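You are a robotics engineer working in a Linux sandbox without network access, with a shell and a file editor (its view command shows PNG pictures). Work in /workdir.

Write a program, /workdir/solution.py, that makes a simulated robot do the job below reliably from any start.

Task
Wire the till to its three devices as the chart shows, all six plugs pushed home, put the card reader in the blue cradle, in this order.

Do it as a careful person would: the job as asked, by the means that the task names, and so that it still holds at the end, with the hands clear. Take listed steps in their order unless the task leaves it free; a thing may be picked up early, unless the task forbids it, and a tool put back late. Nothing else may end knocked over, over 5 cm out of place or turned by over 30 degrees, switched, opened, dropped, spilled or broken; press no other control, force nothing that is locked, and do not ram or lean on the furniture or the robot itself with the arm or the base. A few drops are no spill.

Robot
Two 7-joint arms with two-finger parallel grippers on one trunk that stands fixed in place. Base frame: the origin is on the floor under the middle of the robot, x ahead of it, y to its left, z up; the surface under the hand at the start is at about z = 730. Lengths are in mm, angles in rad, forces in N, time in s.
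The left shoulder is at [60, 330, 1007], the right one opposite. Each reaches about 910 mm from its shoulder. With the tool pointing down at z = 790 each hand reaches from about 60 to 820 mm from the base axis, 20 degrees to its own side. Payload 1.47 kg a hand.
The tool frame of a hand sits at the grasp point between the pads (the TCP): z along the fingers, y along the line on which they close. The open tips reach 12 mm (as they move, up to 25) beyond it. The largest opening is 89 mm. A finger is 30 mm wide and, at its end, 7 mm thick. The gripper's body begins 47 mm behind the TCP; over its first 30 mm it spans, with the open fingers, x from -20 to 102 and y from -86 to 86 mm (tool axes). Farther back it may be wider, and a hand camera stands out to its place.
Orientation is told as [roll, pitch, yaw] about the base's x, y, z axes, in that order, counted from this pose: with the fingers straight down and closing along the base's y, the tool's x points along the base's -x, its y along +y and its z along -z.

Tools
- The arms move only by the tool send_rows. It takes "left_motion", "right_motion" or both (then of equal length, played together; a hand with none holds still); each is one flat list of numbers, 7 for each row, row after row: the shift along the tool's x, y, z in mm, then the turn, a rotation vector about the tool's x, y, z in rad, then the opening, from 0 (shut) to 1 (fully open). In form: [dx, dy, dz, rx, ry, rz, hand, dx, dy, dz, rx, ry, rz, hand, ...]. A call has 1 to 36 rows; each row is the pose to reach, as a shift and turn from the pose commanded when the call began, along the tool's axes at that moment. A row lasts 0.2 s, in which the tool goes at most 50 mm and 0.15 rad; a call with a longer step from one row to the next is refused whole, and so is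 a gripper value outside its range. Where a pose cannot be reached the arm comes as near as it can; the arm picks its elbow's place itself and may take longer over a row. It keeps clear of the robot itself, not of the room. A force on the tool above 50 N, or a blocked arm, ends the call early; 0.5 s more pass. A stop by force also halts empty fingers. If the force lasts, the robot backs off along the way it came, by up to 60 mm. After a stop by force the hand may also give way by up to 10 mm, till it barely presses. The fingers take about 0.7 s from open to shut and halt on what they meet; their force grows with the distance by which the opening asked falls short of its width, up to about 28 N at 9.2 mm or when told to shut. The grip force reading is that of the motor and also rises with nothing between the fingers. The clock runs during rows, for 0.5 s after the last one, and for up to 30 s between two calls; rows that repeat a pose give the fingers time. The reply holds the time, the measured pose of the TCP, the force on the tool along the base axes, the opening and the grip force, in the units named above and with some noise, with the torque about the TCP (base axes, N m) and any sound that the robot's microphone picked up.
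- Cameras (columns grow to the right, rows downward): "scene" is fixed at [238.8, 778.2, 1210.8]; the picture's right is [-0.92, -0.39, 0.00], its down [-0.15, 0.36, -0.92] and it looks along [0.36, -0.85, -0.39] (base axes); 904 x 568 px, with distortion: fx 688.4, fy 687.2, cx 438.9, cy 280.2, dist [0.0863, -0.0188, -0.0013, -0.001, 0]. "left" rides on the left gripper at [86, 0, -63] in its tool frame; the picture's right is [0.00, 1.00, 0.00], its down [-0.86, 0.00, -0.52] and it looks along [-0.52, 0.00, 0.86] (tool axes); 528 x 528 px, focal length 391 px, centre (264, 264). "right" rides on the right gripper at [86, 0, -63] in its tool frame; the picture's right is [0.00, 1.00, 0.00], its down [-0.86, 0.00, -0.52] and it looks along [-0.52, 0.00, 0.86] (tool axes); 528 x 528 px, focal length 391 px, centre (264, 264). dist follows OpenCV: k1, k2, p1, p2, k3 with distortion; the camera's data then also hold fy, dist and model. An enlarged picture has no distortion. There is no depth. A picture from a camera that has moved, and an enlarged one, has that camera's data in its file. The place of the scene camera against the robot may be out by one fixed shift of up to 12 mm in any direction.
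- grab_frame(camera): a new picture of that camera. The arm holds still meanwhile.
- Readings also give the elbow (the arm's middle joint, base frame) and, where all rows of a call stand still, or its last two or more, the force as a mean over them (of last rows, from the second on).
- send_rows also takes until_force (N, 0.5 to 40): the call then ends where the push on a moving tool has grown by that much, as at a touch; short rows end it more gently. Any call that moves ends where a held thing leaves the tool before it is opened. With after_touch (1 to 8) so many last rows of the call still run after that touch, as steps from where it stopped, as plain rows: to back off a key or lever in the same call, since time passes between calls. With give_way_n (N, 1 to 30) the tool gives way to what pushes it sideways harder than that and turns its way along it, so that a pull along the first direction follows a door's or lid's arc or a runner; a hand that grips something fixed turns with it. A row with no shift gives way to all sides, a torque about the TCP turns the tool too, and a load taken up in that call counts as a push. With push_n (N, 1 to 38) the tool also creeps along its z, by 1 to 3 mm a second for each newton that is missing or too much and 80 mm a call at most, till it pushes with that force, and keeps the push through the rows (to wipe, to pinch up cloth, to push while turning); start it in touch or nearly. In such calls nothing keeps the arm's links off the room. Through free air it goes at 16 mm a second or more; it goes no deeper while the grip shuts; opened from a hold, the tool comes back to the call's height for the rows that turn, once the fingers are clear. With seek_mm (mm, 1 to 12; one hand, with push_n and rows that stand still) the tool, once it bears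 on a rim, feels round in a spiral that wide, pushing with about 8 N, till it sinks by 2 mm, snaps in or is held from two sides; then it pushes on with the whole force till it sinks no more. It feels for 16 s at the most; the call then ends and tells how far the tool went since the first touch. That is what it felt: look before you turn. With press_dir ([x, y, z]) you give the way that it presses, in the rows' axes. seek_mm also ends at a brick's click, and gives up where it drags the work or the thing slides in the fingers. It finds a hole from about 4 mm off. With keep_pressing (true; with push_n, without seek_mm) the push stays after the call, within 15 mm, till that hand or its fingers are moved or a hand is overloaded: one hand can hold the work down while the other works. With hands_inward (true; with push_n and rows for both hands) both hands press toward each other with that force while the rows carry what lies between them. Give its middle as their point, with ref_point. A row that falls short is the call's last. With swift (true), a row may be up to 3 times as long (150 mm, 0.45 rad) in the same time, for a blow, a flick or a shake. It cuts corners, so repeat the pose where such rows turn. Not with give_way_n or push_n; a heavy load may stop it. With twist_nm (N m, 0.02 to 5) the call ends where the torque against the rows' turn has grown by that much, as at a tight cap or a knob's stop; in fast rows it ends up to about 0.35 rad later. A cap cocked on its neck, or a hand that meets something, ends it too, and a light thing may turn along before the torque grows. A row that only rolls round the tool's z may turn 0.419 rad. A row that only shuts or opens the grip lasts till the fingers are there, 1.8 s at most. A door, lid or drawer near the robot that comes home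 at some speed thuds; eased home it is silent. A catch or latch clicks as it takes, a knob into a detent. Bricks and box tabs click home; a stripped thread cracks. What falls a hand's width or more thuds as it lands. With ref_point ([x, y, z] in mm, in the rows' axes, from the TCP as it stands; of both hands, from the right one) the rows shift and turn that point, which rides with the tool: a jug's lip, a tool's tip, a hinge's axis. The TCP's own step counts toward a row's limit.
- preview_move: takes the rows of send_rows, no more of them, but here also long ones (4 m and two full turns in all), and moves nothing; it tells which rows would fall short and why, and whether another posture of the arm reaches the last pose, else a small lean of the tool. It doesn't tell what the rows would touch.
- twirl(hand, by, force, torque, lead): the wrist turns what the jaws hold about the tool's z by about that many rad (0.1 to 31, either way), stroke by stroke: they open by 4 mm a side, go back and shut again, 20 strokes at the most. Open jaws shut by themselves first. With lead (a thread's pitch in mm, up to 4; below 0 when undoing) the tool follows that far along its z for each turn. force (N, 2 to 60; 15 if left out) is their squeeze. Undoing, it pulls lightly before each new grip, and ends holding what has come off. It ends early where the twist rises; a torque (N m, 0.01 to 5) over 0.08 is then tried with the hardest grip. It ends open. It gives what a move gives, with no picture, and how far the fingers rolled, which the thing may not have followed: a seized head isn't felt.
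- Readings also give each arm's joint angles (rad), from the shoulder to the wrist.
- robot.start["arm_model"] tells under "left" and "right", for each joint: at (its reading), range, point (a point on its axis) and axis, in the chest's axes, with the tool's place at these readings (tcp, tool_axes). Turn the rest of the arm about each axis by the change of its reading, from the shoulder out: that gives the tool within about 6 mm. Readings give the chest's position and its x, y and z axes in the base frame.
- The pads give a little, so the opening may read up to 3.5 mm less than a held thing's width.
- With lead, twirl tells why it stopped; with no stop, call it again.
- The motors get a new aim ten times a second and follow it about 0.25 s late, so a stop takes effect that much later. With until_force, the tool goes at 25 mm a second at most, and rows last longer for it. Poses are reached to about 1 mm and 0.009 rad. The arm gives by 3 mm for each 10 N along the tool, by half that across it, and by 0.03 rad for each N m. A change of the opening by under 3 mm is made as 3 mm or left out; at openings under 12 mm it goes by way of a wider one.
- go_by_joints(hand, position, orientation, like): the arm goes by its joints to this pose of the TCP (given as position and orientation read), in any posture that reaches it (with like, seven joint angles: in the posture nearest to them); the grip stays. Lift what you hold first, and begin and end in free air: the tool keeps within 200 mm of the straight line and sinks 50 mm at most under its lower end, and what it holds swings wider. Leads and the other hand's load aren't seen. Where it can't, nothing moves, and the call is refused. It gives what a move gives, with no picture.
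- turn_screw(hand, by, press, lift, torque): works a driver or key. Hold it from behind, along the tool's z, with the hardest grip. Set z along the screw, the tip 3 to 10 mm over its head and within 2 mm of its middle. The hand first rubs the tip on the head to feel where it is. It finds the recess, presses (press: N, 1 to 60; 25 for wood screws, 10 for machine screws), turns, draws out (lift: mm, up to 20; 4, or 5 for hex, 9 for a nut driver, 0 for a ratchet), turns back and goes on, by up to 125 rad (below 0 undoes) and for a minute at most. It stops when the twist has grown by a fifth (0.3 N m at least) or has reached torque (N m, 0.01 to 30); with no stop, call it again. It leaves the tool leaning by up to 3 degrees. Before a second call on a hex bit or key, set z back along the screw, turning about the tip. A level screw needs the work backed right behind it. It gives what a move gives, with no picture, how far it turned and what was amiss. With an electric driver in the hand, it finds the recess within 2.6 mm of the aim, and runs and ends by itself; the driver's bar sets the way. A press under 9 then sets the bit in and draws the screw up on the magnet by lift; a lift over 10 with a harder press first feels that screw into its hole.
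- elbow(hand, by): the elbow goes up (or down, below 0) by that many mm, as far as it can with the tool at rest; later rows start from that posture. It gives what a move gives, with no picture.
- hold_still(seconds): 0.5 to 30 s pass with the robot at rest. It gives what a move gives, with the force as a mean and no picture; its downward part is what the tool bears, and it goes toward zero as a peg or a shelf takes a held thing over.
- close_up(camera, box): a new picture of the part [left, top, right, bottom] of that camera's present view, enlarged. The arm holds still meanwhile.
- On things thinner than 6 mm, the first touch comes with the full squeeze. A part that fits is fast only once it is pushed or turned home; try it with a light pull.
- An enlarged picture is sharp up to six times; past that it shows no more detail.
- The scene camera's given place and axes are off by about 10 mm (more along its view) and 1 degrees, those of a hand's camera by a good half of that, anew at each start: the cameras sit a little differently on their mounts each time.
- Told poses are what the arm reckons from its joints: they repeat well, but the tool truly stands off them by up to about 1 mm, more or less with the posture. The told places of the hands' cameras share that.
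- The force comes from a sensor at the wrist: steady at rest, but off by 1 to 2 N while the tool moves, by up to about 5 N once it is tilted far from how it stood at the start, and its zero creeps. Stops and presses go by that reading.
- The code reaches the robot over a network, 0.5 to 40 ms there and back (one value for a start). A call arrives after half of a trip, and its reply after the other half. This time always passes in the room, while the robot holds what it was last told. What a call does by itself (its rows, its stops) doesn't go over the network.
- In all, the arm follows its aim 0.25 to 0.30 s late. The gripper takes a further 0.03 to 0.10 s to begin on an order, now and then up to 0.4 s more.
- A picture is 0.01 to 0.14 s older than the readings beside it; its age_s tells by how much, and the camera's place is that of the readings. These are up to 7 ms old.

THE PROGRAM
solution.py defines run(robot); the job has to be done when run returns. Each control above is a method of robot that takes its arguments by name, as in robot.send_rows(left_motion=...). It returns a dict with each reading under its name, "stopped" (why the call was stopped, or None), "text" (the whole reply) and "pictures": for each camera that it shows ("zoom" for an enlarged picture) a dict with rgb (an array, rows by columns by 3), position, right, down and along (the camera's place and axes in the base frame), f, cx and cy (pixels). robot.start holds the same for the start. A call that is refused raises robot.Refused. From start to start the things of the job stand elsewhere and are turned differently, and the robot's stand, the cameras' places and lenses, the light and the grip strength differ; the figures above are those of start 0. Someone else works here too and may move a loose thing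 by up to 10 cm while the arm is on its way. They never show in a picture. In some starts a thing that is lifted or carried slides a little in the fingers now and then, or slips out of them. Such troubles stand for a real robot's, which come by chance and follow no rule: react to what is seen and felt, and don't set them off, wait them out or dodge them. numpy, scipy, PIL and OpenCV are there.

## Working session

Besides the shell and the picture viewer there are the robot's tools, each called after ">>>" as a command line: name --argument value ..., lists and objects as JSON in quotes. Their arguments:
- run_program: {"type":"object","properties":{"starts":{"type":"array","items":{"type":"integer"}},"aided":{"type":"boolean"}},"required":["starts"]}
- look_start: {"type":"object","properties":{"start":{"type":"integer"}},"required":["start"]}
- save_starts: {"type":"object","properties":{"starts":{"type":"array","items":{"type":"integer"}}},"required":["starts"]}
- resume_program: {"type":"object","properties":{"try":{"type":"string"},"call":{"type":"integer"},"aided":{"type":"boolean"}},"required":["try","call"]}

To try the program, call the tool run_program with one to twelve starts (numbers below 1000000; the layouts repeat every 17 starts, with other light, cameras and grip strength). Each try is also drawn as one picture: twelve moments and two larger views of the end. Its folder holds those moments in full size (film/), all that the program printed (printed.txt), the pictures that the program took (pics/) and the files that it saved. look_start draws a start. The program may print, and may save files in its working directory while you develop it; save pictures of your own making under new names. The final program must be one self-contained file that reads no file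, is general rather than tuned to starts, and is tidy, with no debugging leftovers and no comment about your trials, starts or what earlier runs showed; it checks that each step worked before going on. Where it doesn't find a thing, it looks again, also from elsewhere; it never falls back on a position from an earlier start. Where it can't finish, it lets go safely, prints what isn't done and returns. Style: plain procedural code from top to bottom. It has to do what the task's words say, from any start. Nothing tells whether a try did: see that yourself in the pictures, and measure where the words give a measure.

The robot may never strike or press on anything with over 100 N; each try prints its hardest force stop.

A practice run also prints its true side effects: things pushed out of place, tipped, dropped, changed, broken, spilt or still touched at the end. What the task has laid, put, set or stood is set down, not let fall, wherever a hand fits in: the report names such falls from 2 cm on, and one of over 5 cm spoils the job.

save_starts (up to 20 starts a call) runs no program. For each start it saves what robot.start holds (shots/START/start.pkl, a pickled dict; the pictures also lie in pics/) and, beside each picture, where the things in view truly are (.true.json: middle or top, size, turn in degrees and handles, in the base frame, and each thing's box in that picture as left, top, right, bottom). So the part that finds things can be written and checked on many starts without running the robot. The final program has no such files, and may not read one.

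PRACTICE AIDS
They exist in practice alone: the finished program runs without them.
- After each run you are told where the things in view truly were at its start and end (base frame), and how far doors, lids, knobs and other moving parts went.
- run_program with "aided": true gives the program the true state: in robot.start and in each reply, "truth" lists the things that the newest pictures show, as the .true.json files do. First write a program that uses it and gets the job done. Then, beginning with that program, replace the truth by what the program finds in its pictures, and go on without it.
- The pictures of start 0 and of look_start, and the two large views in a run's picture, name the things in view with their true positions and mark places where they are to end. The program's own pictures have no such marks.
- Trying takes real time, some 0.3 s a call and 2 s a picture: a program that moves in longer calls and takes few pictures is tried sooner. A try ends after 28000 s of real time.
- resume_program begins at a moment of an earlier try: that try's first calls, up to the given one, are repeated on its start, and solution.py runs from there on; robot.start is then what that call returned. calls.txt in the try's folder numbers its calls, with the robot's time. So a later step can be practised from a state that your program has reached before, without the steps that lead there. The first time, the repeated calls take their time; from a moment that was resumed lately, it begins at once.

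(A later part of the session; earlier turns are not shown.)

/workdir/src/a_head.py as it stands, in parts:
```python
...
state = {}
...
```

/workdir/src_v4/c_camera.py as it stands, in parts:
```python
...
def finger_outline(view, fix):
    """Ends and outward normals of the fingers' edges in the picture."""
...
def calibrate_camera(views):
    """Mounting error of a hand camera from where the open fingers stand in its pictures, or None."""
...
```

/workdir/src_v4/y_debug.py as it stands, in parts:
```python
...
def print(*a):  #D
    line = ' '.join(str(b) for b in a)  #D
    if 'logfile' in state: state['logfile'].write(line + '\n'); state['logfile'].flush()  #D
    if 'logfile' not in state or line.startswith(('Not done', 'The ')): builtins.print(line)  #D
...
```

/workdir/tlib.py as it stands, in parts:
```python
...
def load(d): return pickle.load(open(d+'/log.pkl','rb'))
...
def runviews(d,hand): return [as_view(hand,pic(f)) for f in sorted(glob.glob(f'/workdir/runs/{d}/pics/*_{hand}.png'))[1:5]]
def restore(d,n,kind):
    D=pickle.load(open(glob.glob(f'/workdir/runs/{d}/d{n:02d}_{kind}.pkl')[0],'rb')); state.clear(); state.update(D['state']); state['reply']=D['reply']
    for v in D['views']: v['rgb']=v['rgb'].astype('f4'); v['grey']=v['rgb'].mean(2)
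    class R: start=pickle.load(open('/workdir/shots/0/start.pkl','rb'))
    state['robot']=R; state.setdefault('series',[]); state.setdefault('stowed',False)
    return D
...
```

View /workdir/runs/012_start55/d11_hand.jpg

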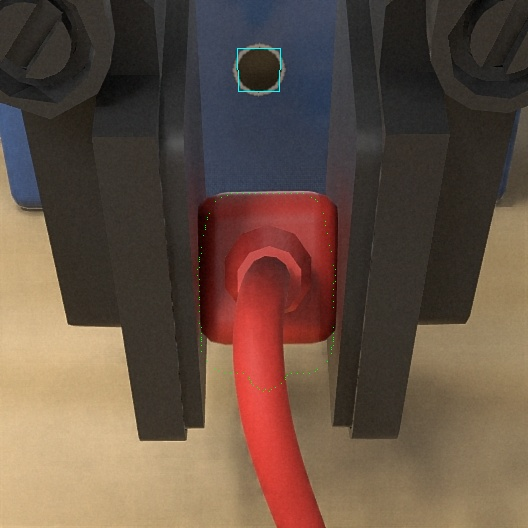

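```bash
cd /workdir && grep -E "^DO|touch|reaim|in hand " runs/012_start55/log.txt | cut -c1-120 | head -48; python3 -c "
import cv2,numpy as np
d='runs/012_start55/'
a=[cv2.imread(d+n) for n in ('d09_hand.jpg','d14_hand.jpg','d27_hand.jpg')]
s=cv2.imread(d+'d10_scene.jpg'); print(s.shape)
top=np.hstack(a); s=cv2.resize(s,(top.shape[1],int(s.shape[0]*top.shape[1]/s.shape[1])))
cv2.imwrite('m.jpg',np.vstack([top,s]))"; ls runs/012_start55/pics | grep -E "^0?3[45][0-9]_.*png"
```

```text
DO shift_reader   right [ 0.   12.83  0.    0.  ] [ 560. -406.  744.] [ 535. -470.  743.] call 50
  reaim [ 1.9 -2.7  0. ] 0.002
DO insert_plug blue ('blue', 'printer') left [-7.    1.2   0.17  0.  ] [498. 240. 736.]  call 83
  reaim [1.4 0.1 0. ] 0.008
  touch True 729.9
  in hand [-0.18  0.17 -0.27] [ 0.    -0.001 -0.004] 0.5
DO shift_plug blue ('blue', 'till') right [-7.    1.2   0.17  0.  ] [596.  96. 737.] [464. 180. 736.] call 146
  reaim [ 3.9 -0.4  0. ] 0.03
  touch True 733.3
DO shift_plug red ('red', 'cradle') right [-7.    1.2   0.17  0.  ] [ 649. -416.  737.] [ 554. -300.  736.] call 180
  reaim [ 6.3 -3.4  0. ] 0.016
  touch True 732.7
DO shift_reader   right [ 0.   12.87  0.    0.  ] [ 492. -421.  745.] [ 489. -455.  743.] call 216
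  reaim [0.3 1.6 0. ] 0.001
DO shift_plug yellow ('yellow', 'scanner') left [-7.    1.2   0.17  0.  ] [617. -47. 737.] [ 464. -150.  736.] call 249
  reaim [-0.4 -1.8  0. ] 0.022
  touch True 729.8
DO insert_plug red ('red', 'till') right [-7.    1.2   0.17  0.  ] [ 596. -243.  737.]  call 283
  reaim [ 4.8 -2.6  0. ] 0.033
  touch True 732.4
  in hand [0.54 0.14 0.87] [ 0.001 -0.035 -0.003] 0.45
DO insert_plug red ('red', 'cradle') right [-7.    1.2   0.17  0.  ] [ 561. -245.  738.]  call 347
  reaim [-2.7 -9.4  0. ] 0.252
  touch True 732.4
  in hand [1.02 0.36 1.48] [-0.009  0.303 -0.013] 0.55
DO insert_plug red ('red', 'cradle') right [-7.   17.7   0.17  0.  ] [ 638. -214.  754.]  call 520
  reaim [0.  0.2 0. ] 0.0
DO insert_plug red ('red', 'cradle') right [-7.    1.2   0.17  0.  ] [ 612. -210.  737.]  call 571
  reaim [ 3.8 -5.9  0. ] 0.041
  touch True 732.6
  in hand [1.07 0.28 1.49] [-0.003  0.317 -0.009] 0.5
DO insert_plug red ('red', 'cradle') right [-7.   17.7   0.17  0.  ] [ 637. -214.  754.]  call 744
  reaim [0.2 0.4 0. ] 0.0
DO shift_plug yellow ('yellow', 'scanner') left [-7.    1.2   0.17  0.  ] [ 466. -149.  737.] [ 467. -210.  736.] call 7
  reaim [ 0.1 -0.7  0. ] 0.001
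  touch True 730.0
DO shift_plug yellow ('yellow', 'till') left [-7.    1.2   0.17  0.  ] [550.  86. 737.] [557.  90. 736.] call 829
  reaim [ 1.3 -0.4  0. ] 0.002
  touch True 729.9
DO shift_plug red ('red', 'cradle') right [0.   5.2  0.12 0.  ] [ 615. -206.  737.] [ 557. -150.  736.] call 864
  reaim [ 0.8 -8.9  0. ] 0.462
DO pull_plug red ('red', 'cradle') right [0.  0.3 0.  0. ] [ 615. -206.  737.] [ 570. -139.  737.] call 883
  reaim [0.1 0.1 0. ] 0.0
  touch True 732.4
DO insert_plug red ('red', 'cradle') right [-7.    1.2   0.17  0.  ] [ 564. -161.  737.]  call 916
  reaim [ 0.2 -7.2  0. ] 0.142
  touch True 732.5
  in hand [1.17 0.4  1.66] [-0.     0.319 -0.014] 0.5
(422, 1135, 3)
340_zoom.png
```

View /workdir/m.jpg

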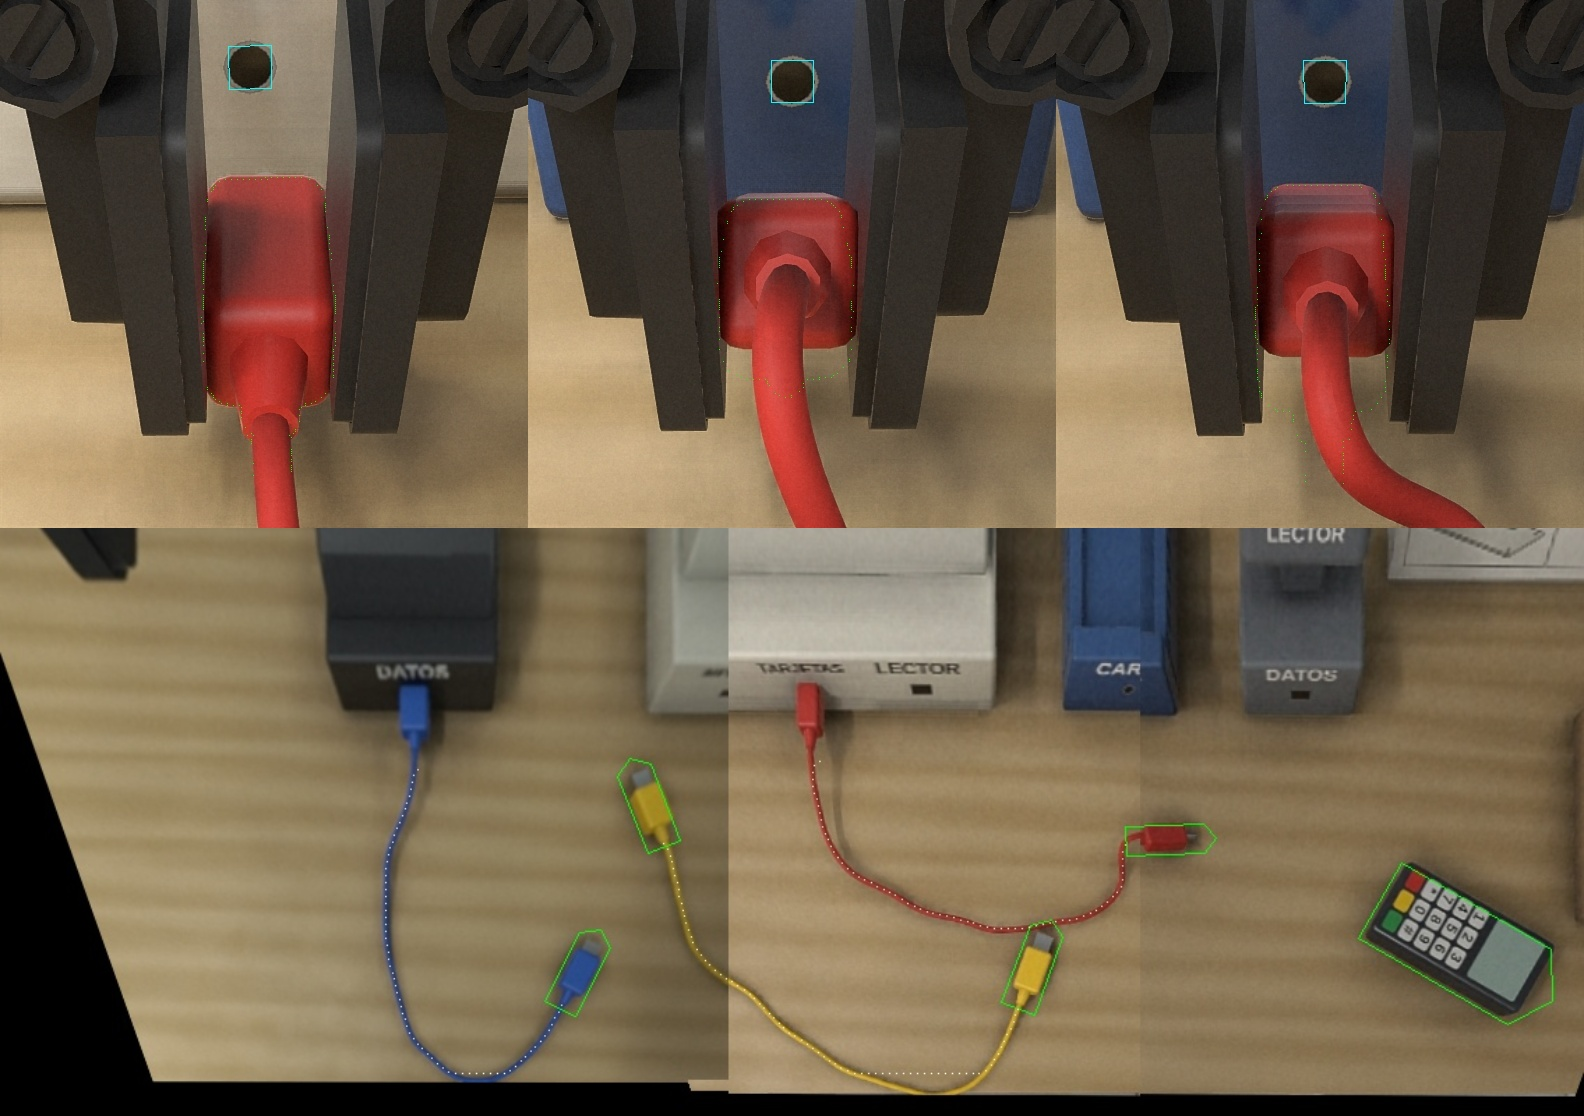

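```bash
cd /workdir && cat > t20.py <<'E'
import glob,re,numpy as np
for d in sorted(glob.glob('runs/01[012]_start*')):
    T={'left':[],'right':[]};A={'left':[],'right':[]};h=None
    for l in open(d+'/log.txt'):
        if l.startswith('DO'): h='left' if ' left ' in l else 'right'; plug='insert' in l or 'shift_plug' in l; ajar='17.7' in l
        elif l.startswith('  touch True'): T[h].append(float(l.split()[-1]))
        elif l.startswith('  reaim') and plug and not ajar: A[h].append([float(x) for x in re.search(r'\[(.*)\]',l)[1].split()][:2])
    print(d[5:], *[f"| {k[0]} {np.median(T[k]) if T[k] else 0:.1f} ({len(T[k])}) aim {np.round(np.median(A[k],axis=0),1) if A[k] else ''} {np.round(np.abs(A[k]).max(),1) if A[k] else ''}" for k in T])
E
python3 t20.py
cat > t21.py <<'E'
from tlib import *
import tlib
d=sys.argv[1]; hand=sys.argv[2]
D=restore(d,1,'scene')
fs=sorted(glob.glob(f'/workdir/runs/{d}/pics/*_{hand}.png')); print([f.split('/')[-1] for f in fs[:7]])
V=runviews(d,hand); fix=calibrate_camera(V); print(fix, state['camera_fix'][hand], V[0]['f'], V[0]['centre'])
b=np.sort([v['grey'] for v in V],axis=0)[-2:].mean(0)
im=cv2.cvtColor((255*(b/255)**.6).astype('u1'),cv2.COLOR_GRAY2BGR); im=cv2.resize(im,None,fx=2.5,fy=2.5,interpolation=cv2.INTER_CUBIC)
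for e in finger_outline(V[0],fix)[0]: cv2.line(im,*[tuple(np.round((p+.5)*2.5-.5).astype(int).tolist()) for p in e],(0,0,255),1)
cv2.imwrite('m.jpg',im[100:900])
E
python3 t21.py 012_start55 right
```

```text
010_start0 | l 730.6 (7) aim [1.4 1.1] 4.0 | r 730.1 (4) aim [1.6 0.5] 2.7
010_start1 | l 731.0 (2) aim [ 1. -2.] 2.4 | r 730.8 (7) aim [ 1.2 -0.5] 3.4
010_start12 | l 730.2 (5) aim [1.9 0.1] 3.0 | r 731.0 (6) aim [ 3.3 -1.2] 4.7
010_start2 | l 730.8 (6) aim [ 1.8 -1.4] 2.3 | r 731.0 (4) aim [2.2 0.5] 3.2
010_start3 | l 730.4 (4) aim [1.8 1.3] 2.6 | r 729.9 (3) aim [ 1.4 -0.8] 2.7
010_start5 | l 731.0 (4) aim [2.2 1.1] 3.0 | r 730.8 (4) aim [1.5 0.2] 1.8
010_start7 | l 731.8 (5) aim [1.2 0.6] 2.2 | r 731.0 (3) aim [0.3 0. ] 1.7
010_start9 | l 731.0 (6) aim [4.9 0. ] 6.3 | r 731.2 (3) aim [2.6 0.2] 3.5
011_start34 | l 730.6 (3) aim [-0.1  1. ] 1.9 | r 730.4 (7) aim [-0.7  1.1] 1.8
011_start35 | l 730.0 (3) aim [1.4 1.5] 2.2 | r 729.9 (5) aim [0.1 0.3] 2.0
011_start38 | l 730.0 (4) aim [ 0.9 -0.4] 1.2 | r 730.3 (5) aim [ 0.7 -0.4] 5.9
011_start40 | l 731.0 (4) aim [0.5 1.3] 2.7 | r 730.3 (3) aim [-0.6  0.3] 1.7
011_start42 | l 730.6 (5) aim [ 0.5 -0.6] 4.3 | r 730.3 (3) aim [ 0.5 -0.1] 1.2
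011_start44 | l 729.0 (6) aim [-0.6 -0.8] 1.7 | r 730.4 (3) aim [-0.  -0.6] 1.1
011_start45 | l 730.3 (5) aim [0.2 0. ] 1.8 | r 729.6 (14) aim [0.2 0. ] 1.4
011_start46 | l 730.4 (5) aim [0.1 0. ] 1.8 | r 730.4 (3) aim [0.5 0.2] 0.9
011_start47 | l 730.3 (5) aim [-0.7  0.2] 2.0 | r 730.5 (3) aim [-1.   0.5] 1.0
011_start48 | l 730.2 (6) aim [0.  0.1] 1.9 | r 730.3 (3) aim [0.3 0.4] 0.7
011_start49 | l 730.7 (7) aim [ 0.4 -0.2] 2.8 | r 730.7 (3) aim [0.3 0.5] 2.4
011_start50 | l 730.0 (4) aim [-0.7  0.3] 1.4 | r 730.5 (7) aim [0. 0.] 1.0
012_start51 | l 730.4 (5) aim [0.6 0.5] 1.1 | r 730.7 (4) aim [0.8 0.3] 0.9
012_start52 | l 730.8 (4) aim [ 0.8 -0.4] 1.4 | r 731.0 (5) aim [ 0.4 -0.3] 1.3
012_start54 | l 731.0 (4) aim [-0.3 -0.4] 1.6 | r 730.8 (8) aim [-0.3 -0.8] 2.4
012_start55 | l 729.9 (6) aim [ 0.4 -1.1] 5.8 | r 732.4 (17) aim [ 3.4 -1.6] 9.4
012_start56 | l 730.8 (5) aim [1.1 1.5] 2.6 | r 730.4 (4) aim [-0.4  0.2] 1.5
012_start59 | l 730.6 (3) aim [0.  0.4] 1.5 | r 730.5 (7) aim [-0.1  0.4] 2.0
012_start61 | l 731.6 (6) aim [2.  2.2] 3.3 | r 730.7 (3) aim [-0.6  0.5] 0.7
012_start62 | l 730.4 (5) aim [ 0.2 -0.7] 1.4 | r 730.5 (4) aim [0.  0.4] 0.8
012_start63 | l 730.7 (4) aim [0.4 0.3] 1.1 | r 730.5 (5) aim [0.4 0.5] 1.9
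012_start64 | l 730.2 (8) aim [-0.4 -0.1] 1.4 | r 730.5 (5) aim [-0.2 -0.4] 1.3
012_start65 | l 730.0 (5) aim [ 0.2 -1.2] 2.5 | r 731.2 (3) aim [ 1.3 -0.8] 2.8
012_start66 | l 730.5 (5) aim [-0.3 -0.5] 1.5 | r 730.8 (4) aim [ 0.  -0.4] 1.6
['000_right.png', '028_right.png', '033_right.png', '038_right.png', '043_right.png', '048_right.png', '053_right.png']
[ 1.5376582  -0.24376852 -4.7115571  -3.40700128  2.18738177  7.97174237] [ 1.5376582  -0.24376852 -4.7115571  -3.40700128  2.18738177  7.97174237] 391.0 [263.5 263.5]
```

View /workdir/m.jpg

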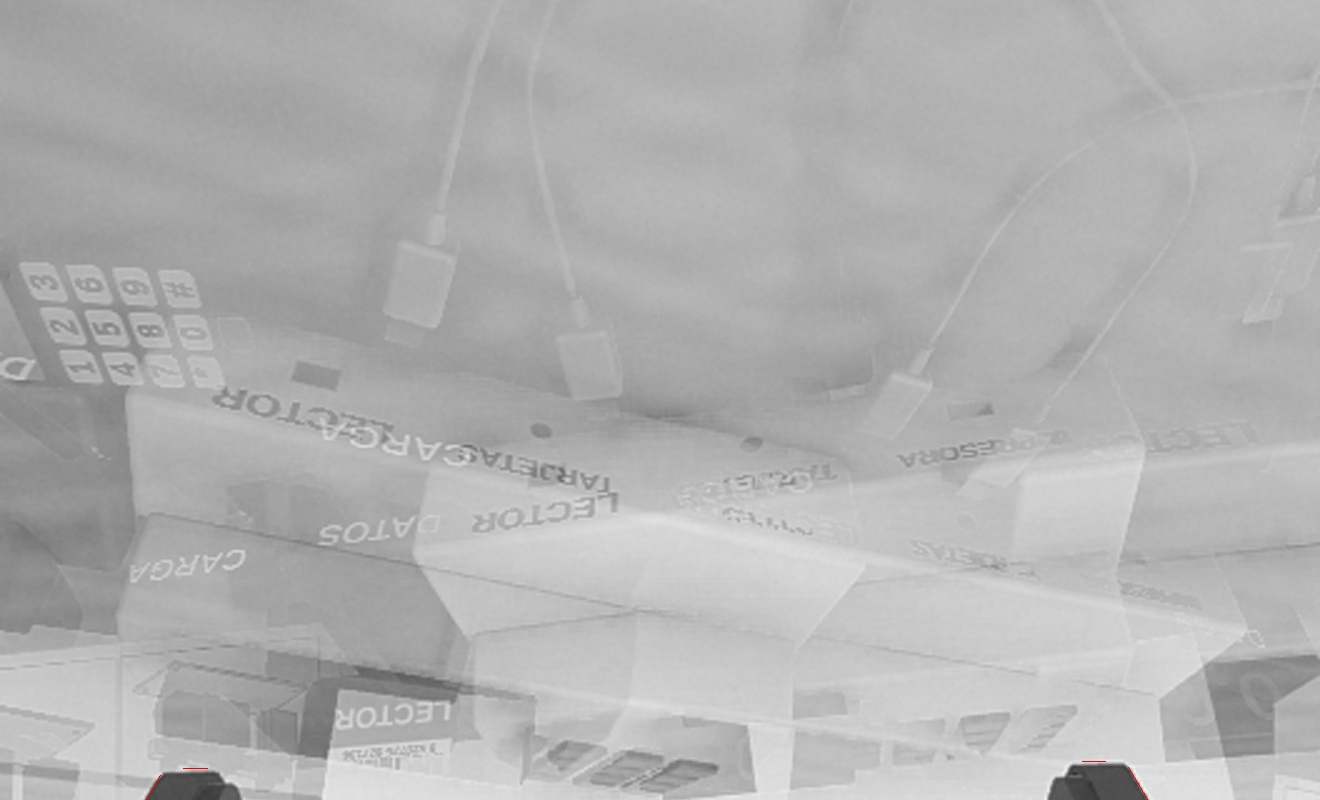

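```bash
cd /workdir && sed -i "s/im\[100:900\]/im[830:1320]/" t21.py && python3 t21.py 012_start55 right && cp m.jpg m1.jpg && python3 t21.py 012_start55 left && python3 -c "
import cv2,numpy as np
cv2.imwrite('m.jpg',np.vstack([cv2.imread('m1.jpg'),cv2.imread('m.jpg')]))"
```

```text
['000_right.png', '028_right.png', '033_right.png', '038_right.png', '043_right.png', '048_right.png', '053_right.png']
[ 1.5376582  -0.24376852 -4.7115571  -3.40700128  2.18738177  7.97174237] [ 1.5376582  -0.24376852 -4.7115571  -3.40700128  2.18738177  7.97174237] 391.0 [263.5 263.5]
['000_left.png', '007_left.png', '011_left.png', '016_left.png', '021_left.png', '060_left.png', '101_left.png']
[-1.31937028  3.4641812   1.41282894 -6.43101483 11.89106228  7.19183029] [-1.31937028  3.4641812   1.41282894 -6.43101483 11.89106228  7.19183029] 391.0 [263.5 263.5]
```

View /workdir/m.jpg

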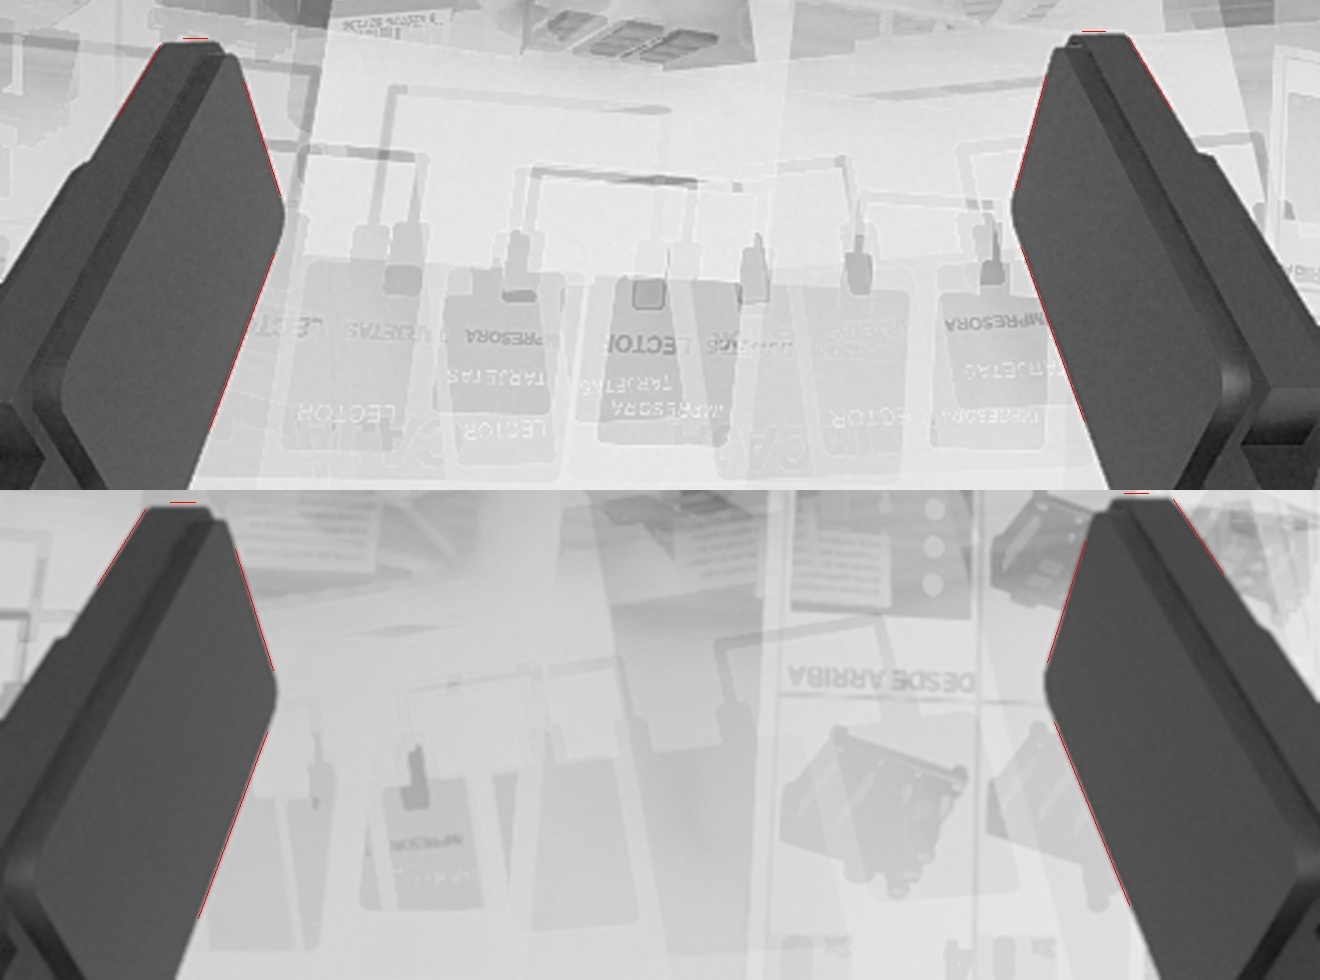

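```bash
cd /workdir && cat > t22.py <<'E'
import cv2,numpy as np,glob,re,sys
d='runs/012_start55/'
calls=[int(re.search(r'call (\d+)',l)[1]) for l in open(d+'log.txt') if l.startswith('DO') and "'red', 'cradle'" in l and '17.7' not in l]
P=sorted((int(f.split('/')[-1].split('_')[0]),f) for f in glob.glob(d+'pics/*.png'))
ims=[]
for c in calls:
    n,f=next(p for p in P if p[0]>c); im=cv2.imread(f)[::-1,::-1][130:390,134:394]; im=cv2.resize(im,(390,390),interpolation=cv2.INTER_CUBIC); cv2.putText(im,f'{c} {n}',(5,20),0,.6,(255,255,255),2); ims.append(im)
while len(ims)%4: ims.append(ims[0]*0)
cv2.imwrite('m.jpg',np.vstack([np.hstack(ims[i:i+4]) for i in range(0,len(ims),4)]))
E
python3 t22.py; grep -E "^DO insert_plug red|in hand|face error|RESULT|touch|reaim|width|SNAP" runs/012_start55/log.txt | awk '/call 1624/{f=1} f' | cut -c1-140 | head -40
```

```text
DO insert_plug red ('red', 'cradle') right [-7.    1.2   0.17  0.  ] [ 548. -209.  739.]  call 1624
  reaim [ 3.4 -1.   0. ] 0.033
  touch True 732.3
  width 15.2
  in hand [2.14 0.32 3.3 ] [-0.002  0.143 -0.003] 0.5
  face error 6.8
  face error 0.5
  face error 0.2
  face error 0.0
  face error -0.1
  face error 0.1
  face error -0.2
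  face error 0.0
RESULT False
  reaim [ 1.4 -0.5  0. ] 0.001
  touch True 733.1
  width 18.9
RESULT True
  reaim [ 0.4 -1.9  0. ] 0.017
  touch True 729.8
  width 19.2
RESULT True
DO insert_plug red ('red', 'cradle') right [-7.    1.2   0.17  0.  ] [ 547. -210.  737.]  call 1868
  reaim [ 4.4 -0.9  0. ] 0.028
  touch True 732.2
  width 15.2
  in hand [-0.36 -0.14 -0.52] [ 0.001  0.432 -0.002] 0.5
  face error 5.1
  press [ 0.3 -0.5 -1.2] [-7.9 -0.3 -1.3] SNAP [-0.003  0.012 -0.001]
  press [ 0.4 -0.5 -1.1] [-11.8  -0.6   0.2] SNAP [-0.003  0.013 -0.001]
  press [ 0.4 -0.5 -1.1] [-11.8  -0.4   0.2] SNAP [-0.003  0.013 -0.001]
  press [ 0.4 -0.5 -1.1] [-15.9  -0.6   3.1] SNAP [-0.003  0.013 -0.001]
RESULT True
  reaim [ 0.1 -1.1  0. ] 0.006
  touch True 729.9
  width 19.2
  in hand [0.07 0.36 0.07] [-0.002  0.014 -0.009] 0.6
  press [0.8 0.1 0.4] [-9.9 -0.4 -0.3] SNAP [ 0.007  0.011 -0.002]
  press [0.8 0.1 0.4] [-12.5   0.    0.9] SNAP [ 0.007  0.011 -0.002]
  press [0.7 0.1 0.4] [-14.4   1.8   1.6] SNAP [ 0.009  0.012 -0.001]
```

View /workdir/m.jpg

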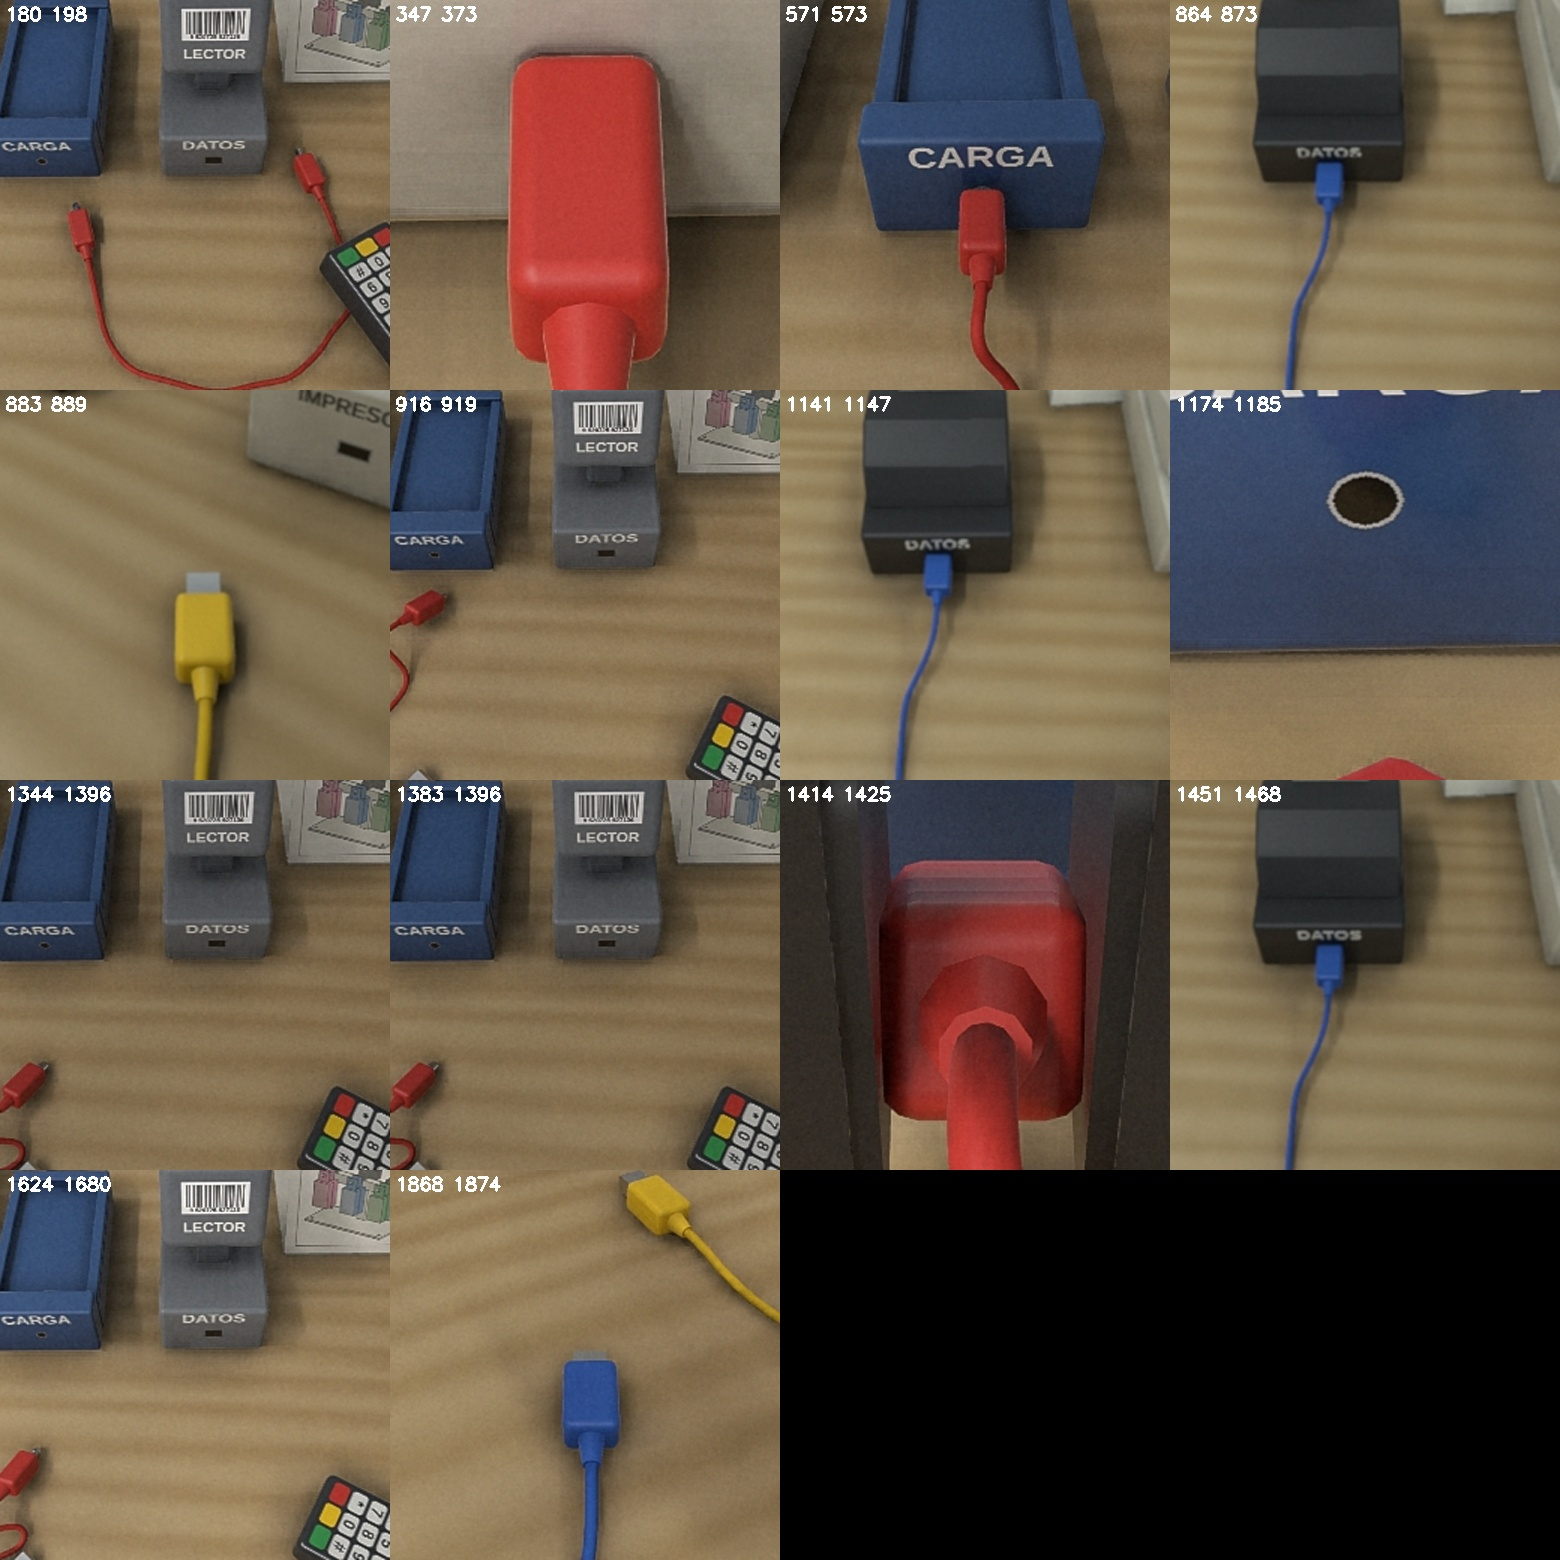

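```bash
cd /workdir && cat > t22.py <<'E'
import cv2,numpy as np,glob,re,sys,json
d='runs/012_start55/'
P=sorted((int(f.split('/')[-1].split('_')[0]),f) for f in glob.glob(d+'pics/*.png') if 'zoom' not in f and 'scene' not in f)
ims=[]
for n,f in P:
    p=json.load(open(f[:-4]+'.json'))['position']
    if n>360 and p[2]<930 and p[1]<-60:
        im=cv2.imread(f)[::-1,::-1]
        r=(im[...,2].astype(int)-im[...,1]>70)
        if r[200:400,200:330].sum()<300: continue
        im=cv2.resize(im[190:450,134:394],(390,390),interpolation=cv2.INTER_CUBIC); cv2.putText(im,f'{n}',(5,20),0,.6,(255,255,255),2); ims.append(im)
ims=ims[:12]
while len(ims)%4: ims.append(ims[0]*0)
cv2.imwrite('m.jpg',np.vstack([np.hstack(ims[i:i+4]) for i in range(0,len(ims),4)]))
E
python3 t22.py
```

```text
(no output)
```

View /workdir/m.jpg

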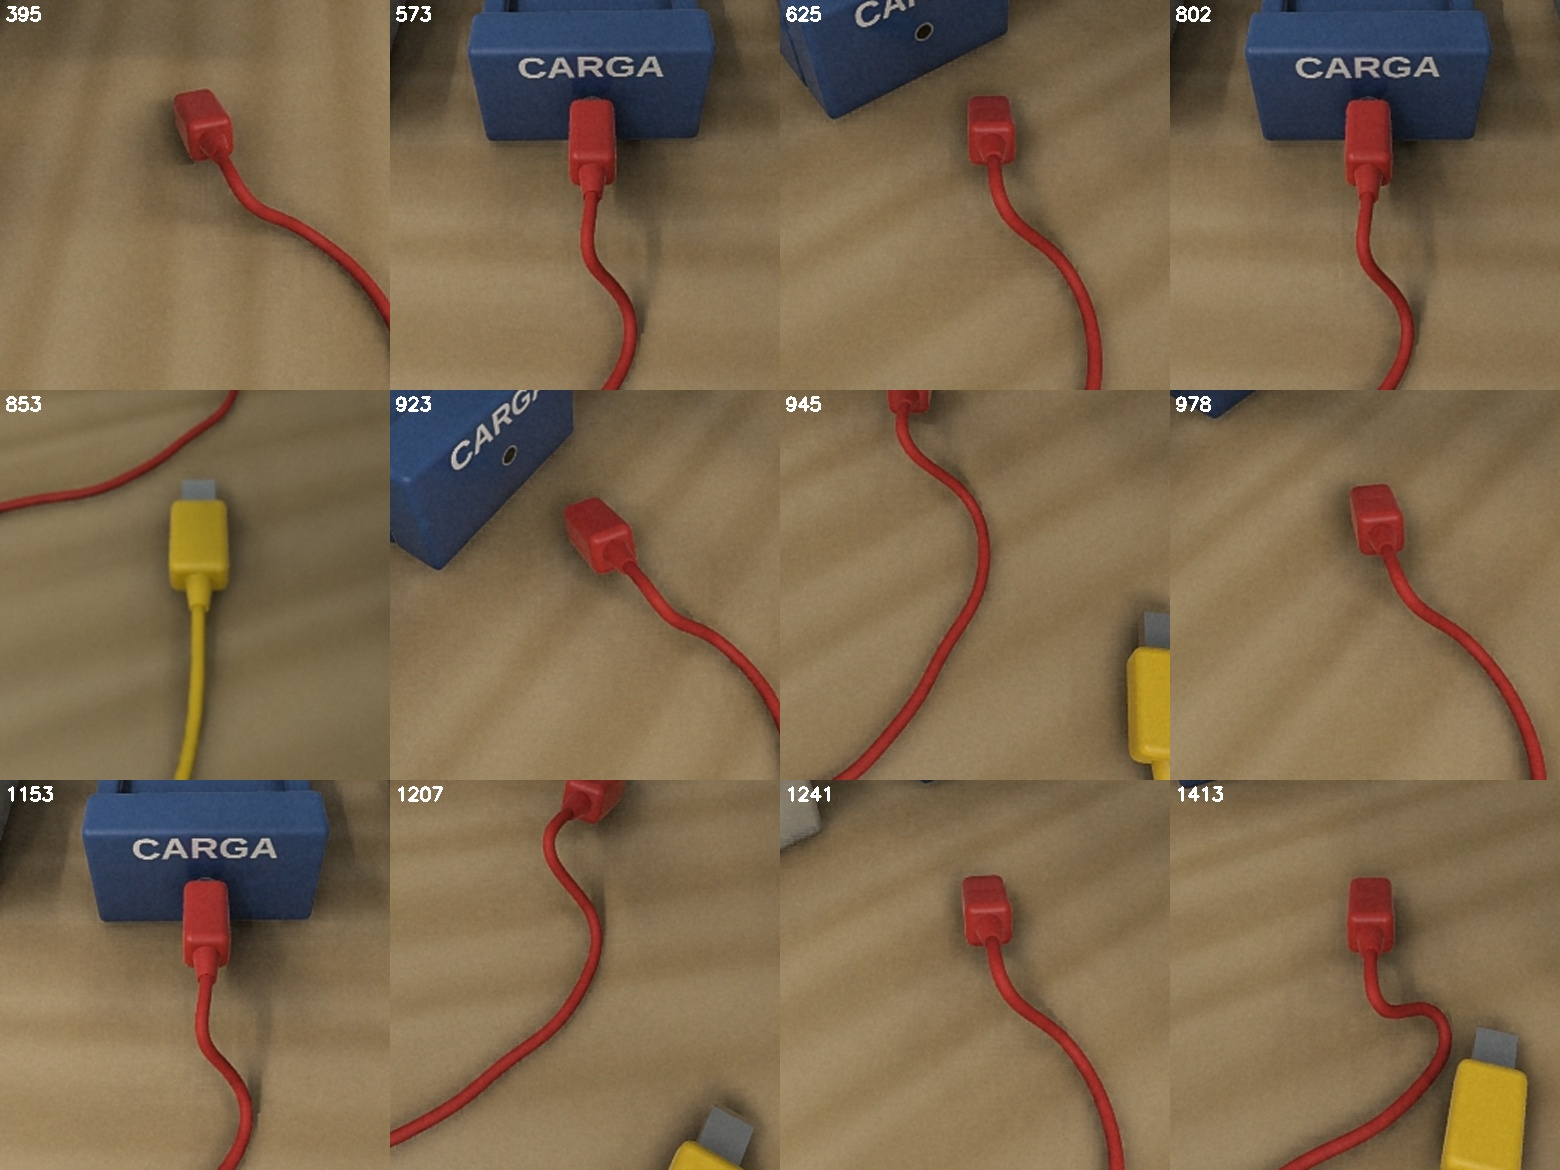

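```bash
cd /workdir && head -12 runs/012_start64/calls.txt | cut -c1-200; cat > t23.py <<'E'
from tlib import *
import re,os
out=[]
for d in sorted(glob.glob('runs/01[012]_start*')):
    P=sorted((int(f.split('/')[-1].split('_')[0]),f) for f in glob.glob(d+'/pics/*.png') if 'zoom' not in f and 'scene' not in f)
    ins=[(n,f) for n,f in P if json.load(open(f[:-4]+'.json'))['position'][2]<885 and n>0]
    print(d,[(n,int(json.load(open(f[:-4]+'.json'))['position'][2])) for n,f in ins][:12], len(ins))
E
python3 t23.py | cut -c1-200; du -sh runs; df -h . | tail -1
```

```text
1 1.5 s go_by_joints
2 2.3 s send_rows
3 4.0 s go_by_joints
4 4.7 s send_rows
5 5.7 s hold_still
6 5.7 s grab_frame
7 7.8 s go_by_joints
8 8.5 s send_rows
9 9.5 s hold_still
10 9.5 s grab_frame
11 12.1 s go_by_joints
12 12.8 s send_rows
runs/010_start0 [(809, 863), (813, 884)] 2
runs/010_start1 [(616, 863), (620, 883)] 2
runs/010_start12 [(820, 862), (824, 881)] 2
runs/010_start2 [(462, 877), (727, 863), (731, 883)] 3
runs/010_start3 [(571, 851), (575, 871)] 2
runs/010_start5 [(618, 865), (622, 883)] 2
runs/010_start7 [(618, 838), (623, 856)] 2
runs/010_start9 [(668, 849), (672, 871)] 2
runs/011_start34 [(545, 877), (757, 883), (768, 836), (772, 856)] 4
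runs/011_start35 [(606, 861), (611, 882)] 2
runs/011_start38 [(678, 884), (687, 835), (691, 856), (719, 883), (729, 836), (733, 859)] 6
runs/011_start40 [(567, 837), (572, 856)] 2
runs/011_start42 [(604, 850), (608, 870)] 2
runs/011_start44 [] 0
runs/011_start45 [(1047, 883), (1056, 835), (1060, 855)] 3
runs/011_start46 [(605, 850), (609, 870)] 2
runs/011_start47 [(588, 863), (598, 824)] 2
runs/011_start48 [(628, 883), (638, 835), (642, 855), (670, 884), (692, 884), (701, 835)] 6
runs/011_start49 [(529, 878), (673, 836), (677, 855)] 3
runs/011_start50 [(750, 849), (754, 871)] 2
runs/012_start51 [(592, 884), (603, 836), (607, 856)] 3
runs/012_start52 [(610, 865)] 1
runs/012_start54 [] 0
runs/012_start55 [(2237, 852), (2241, 873)] 2
runs/012_start56 [(640, 851), (644, 872)] 2
runs/012_start59 [(746, 854), (751, 873)] 2
runs/012_start61 [(633, 854), (637, 873)] 2
runs/012_start62 [(632, 884), (641, 832), (645, 858)] 3
runs/012_start63 [(637, 851), (642, 871)] 2
runs/012_start64 [(768, 864), (777, 824), (781, 842)] 3
runs/012_start65 [(630, 883), (671, 883)] 2
runs/012_start66 [(461, 878), (603, 832), (607, 851), (687, 820), (692, 823), (697, 829), (1247, 884), (1256, 829), (1260, 858)] 9
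3.6G	runs
/dev/vda        252G  5.1G   77G   7% /
```

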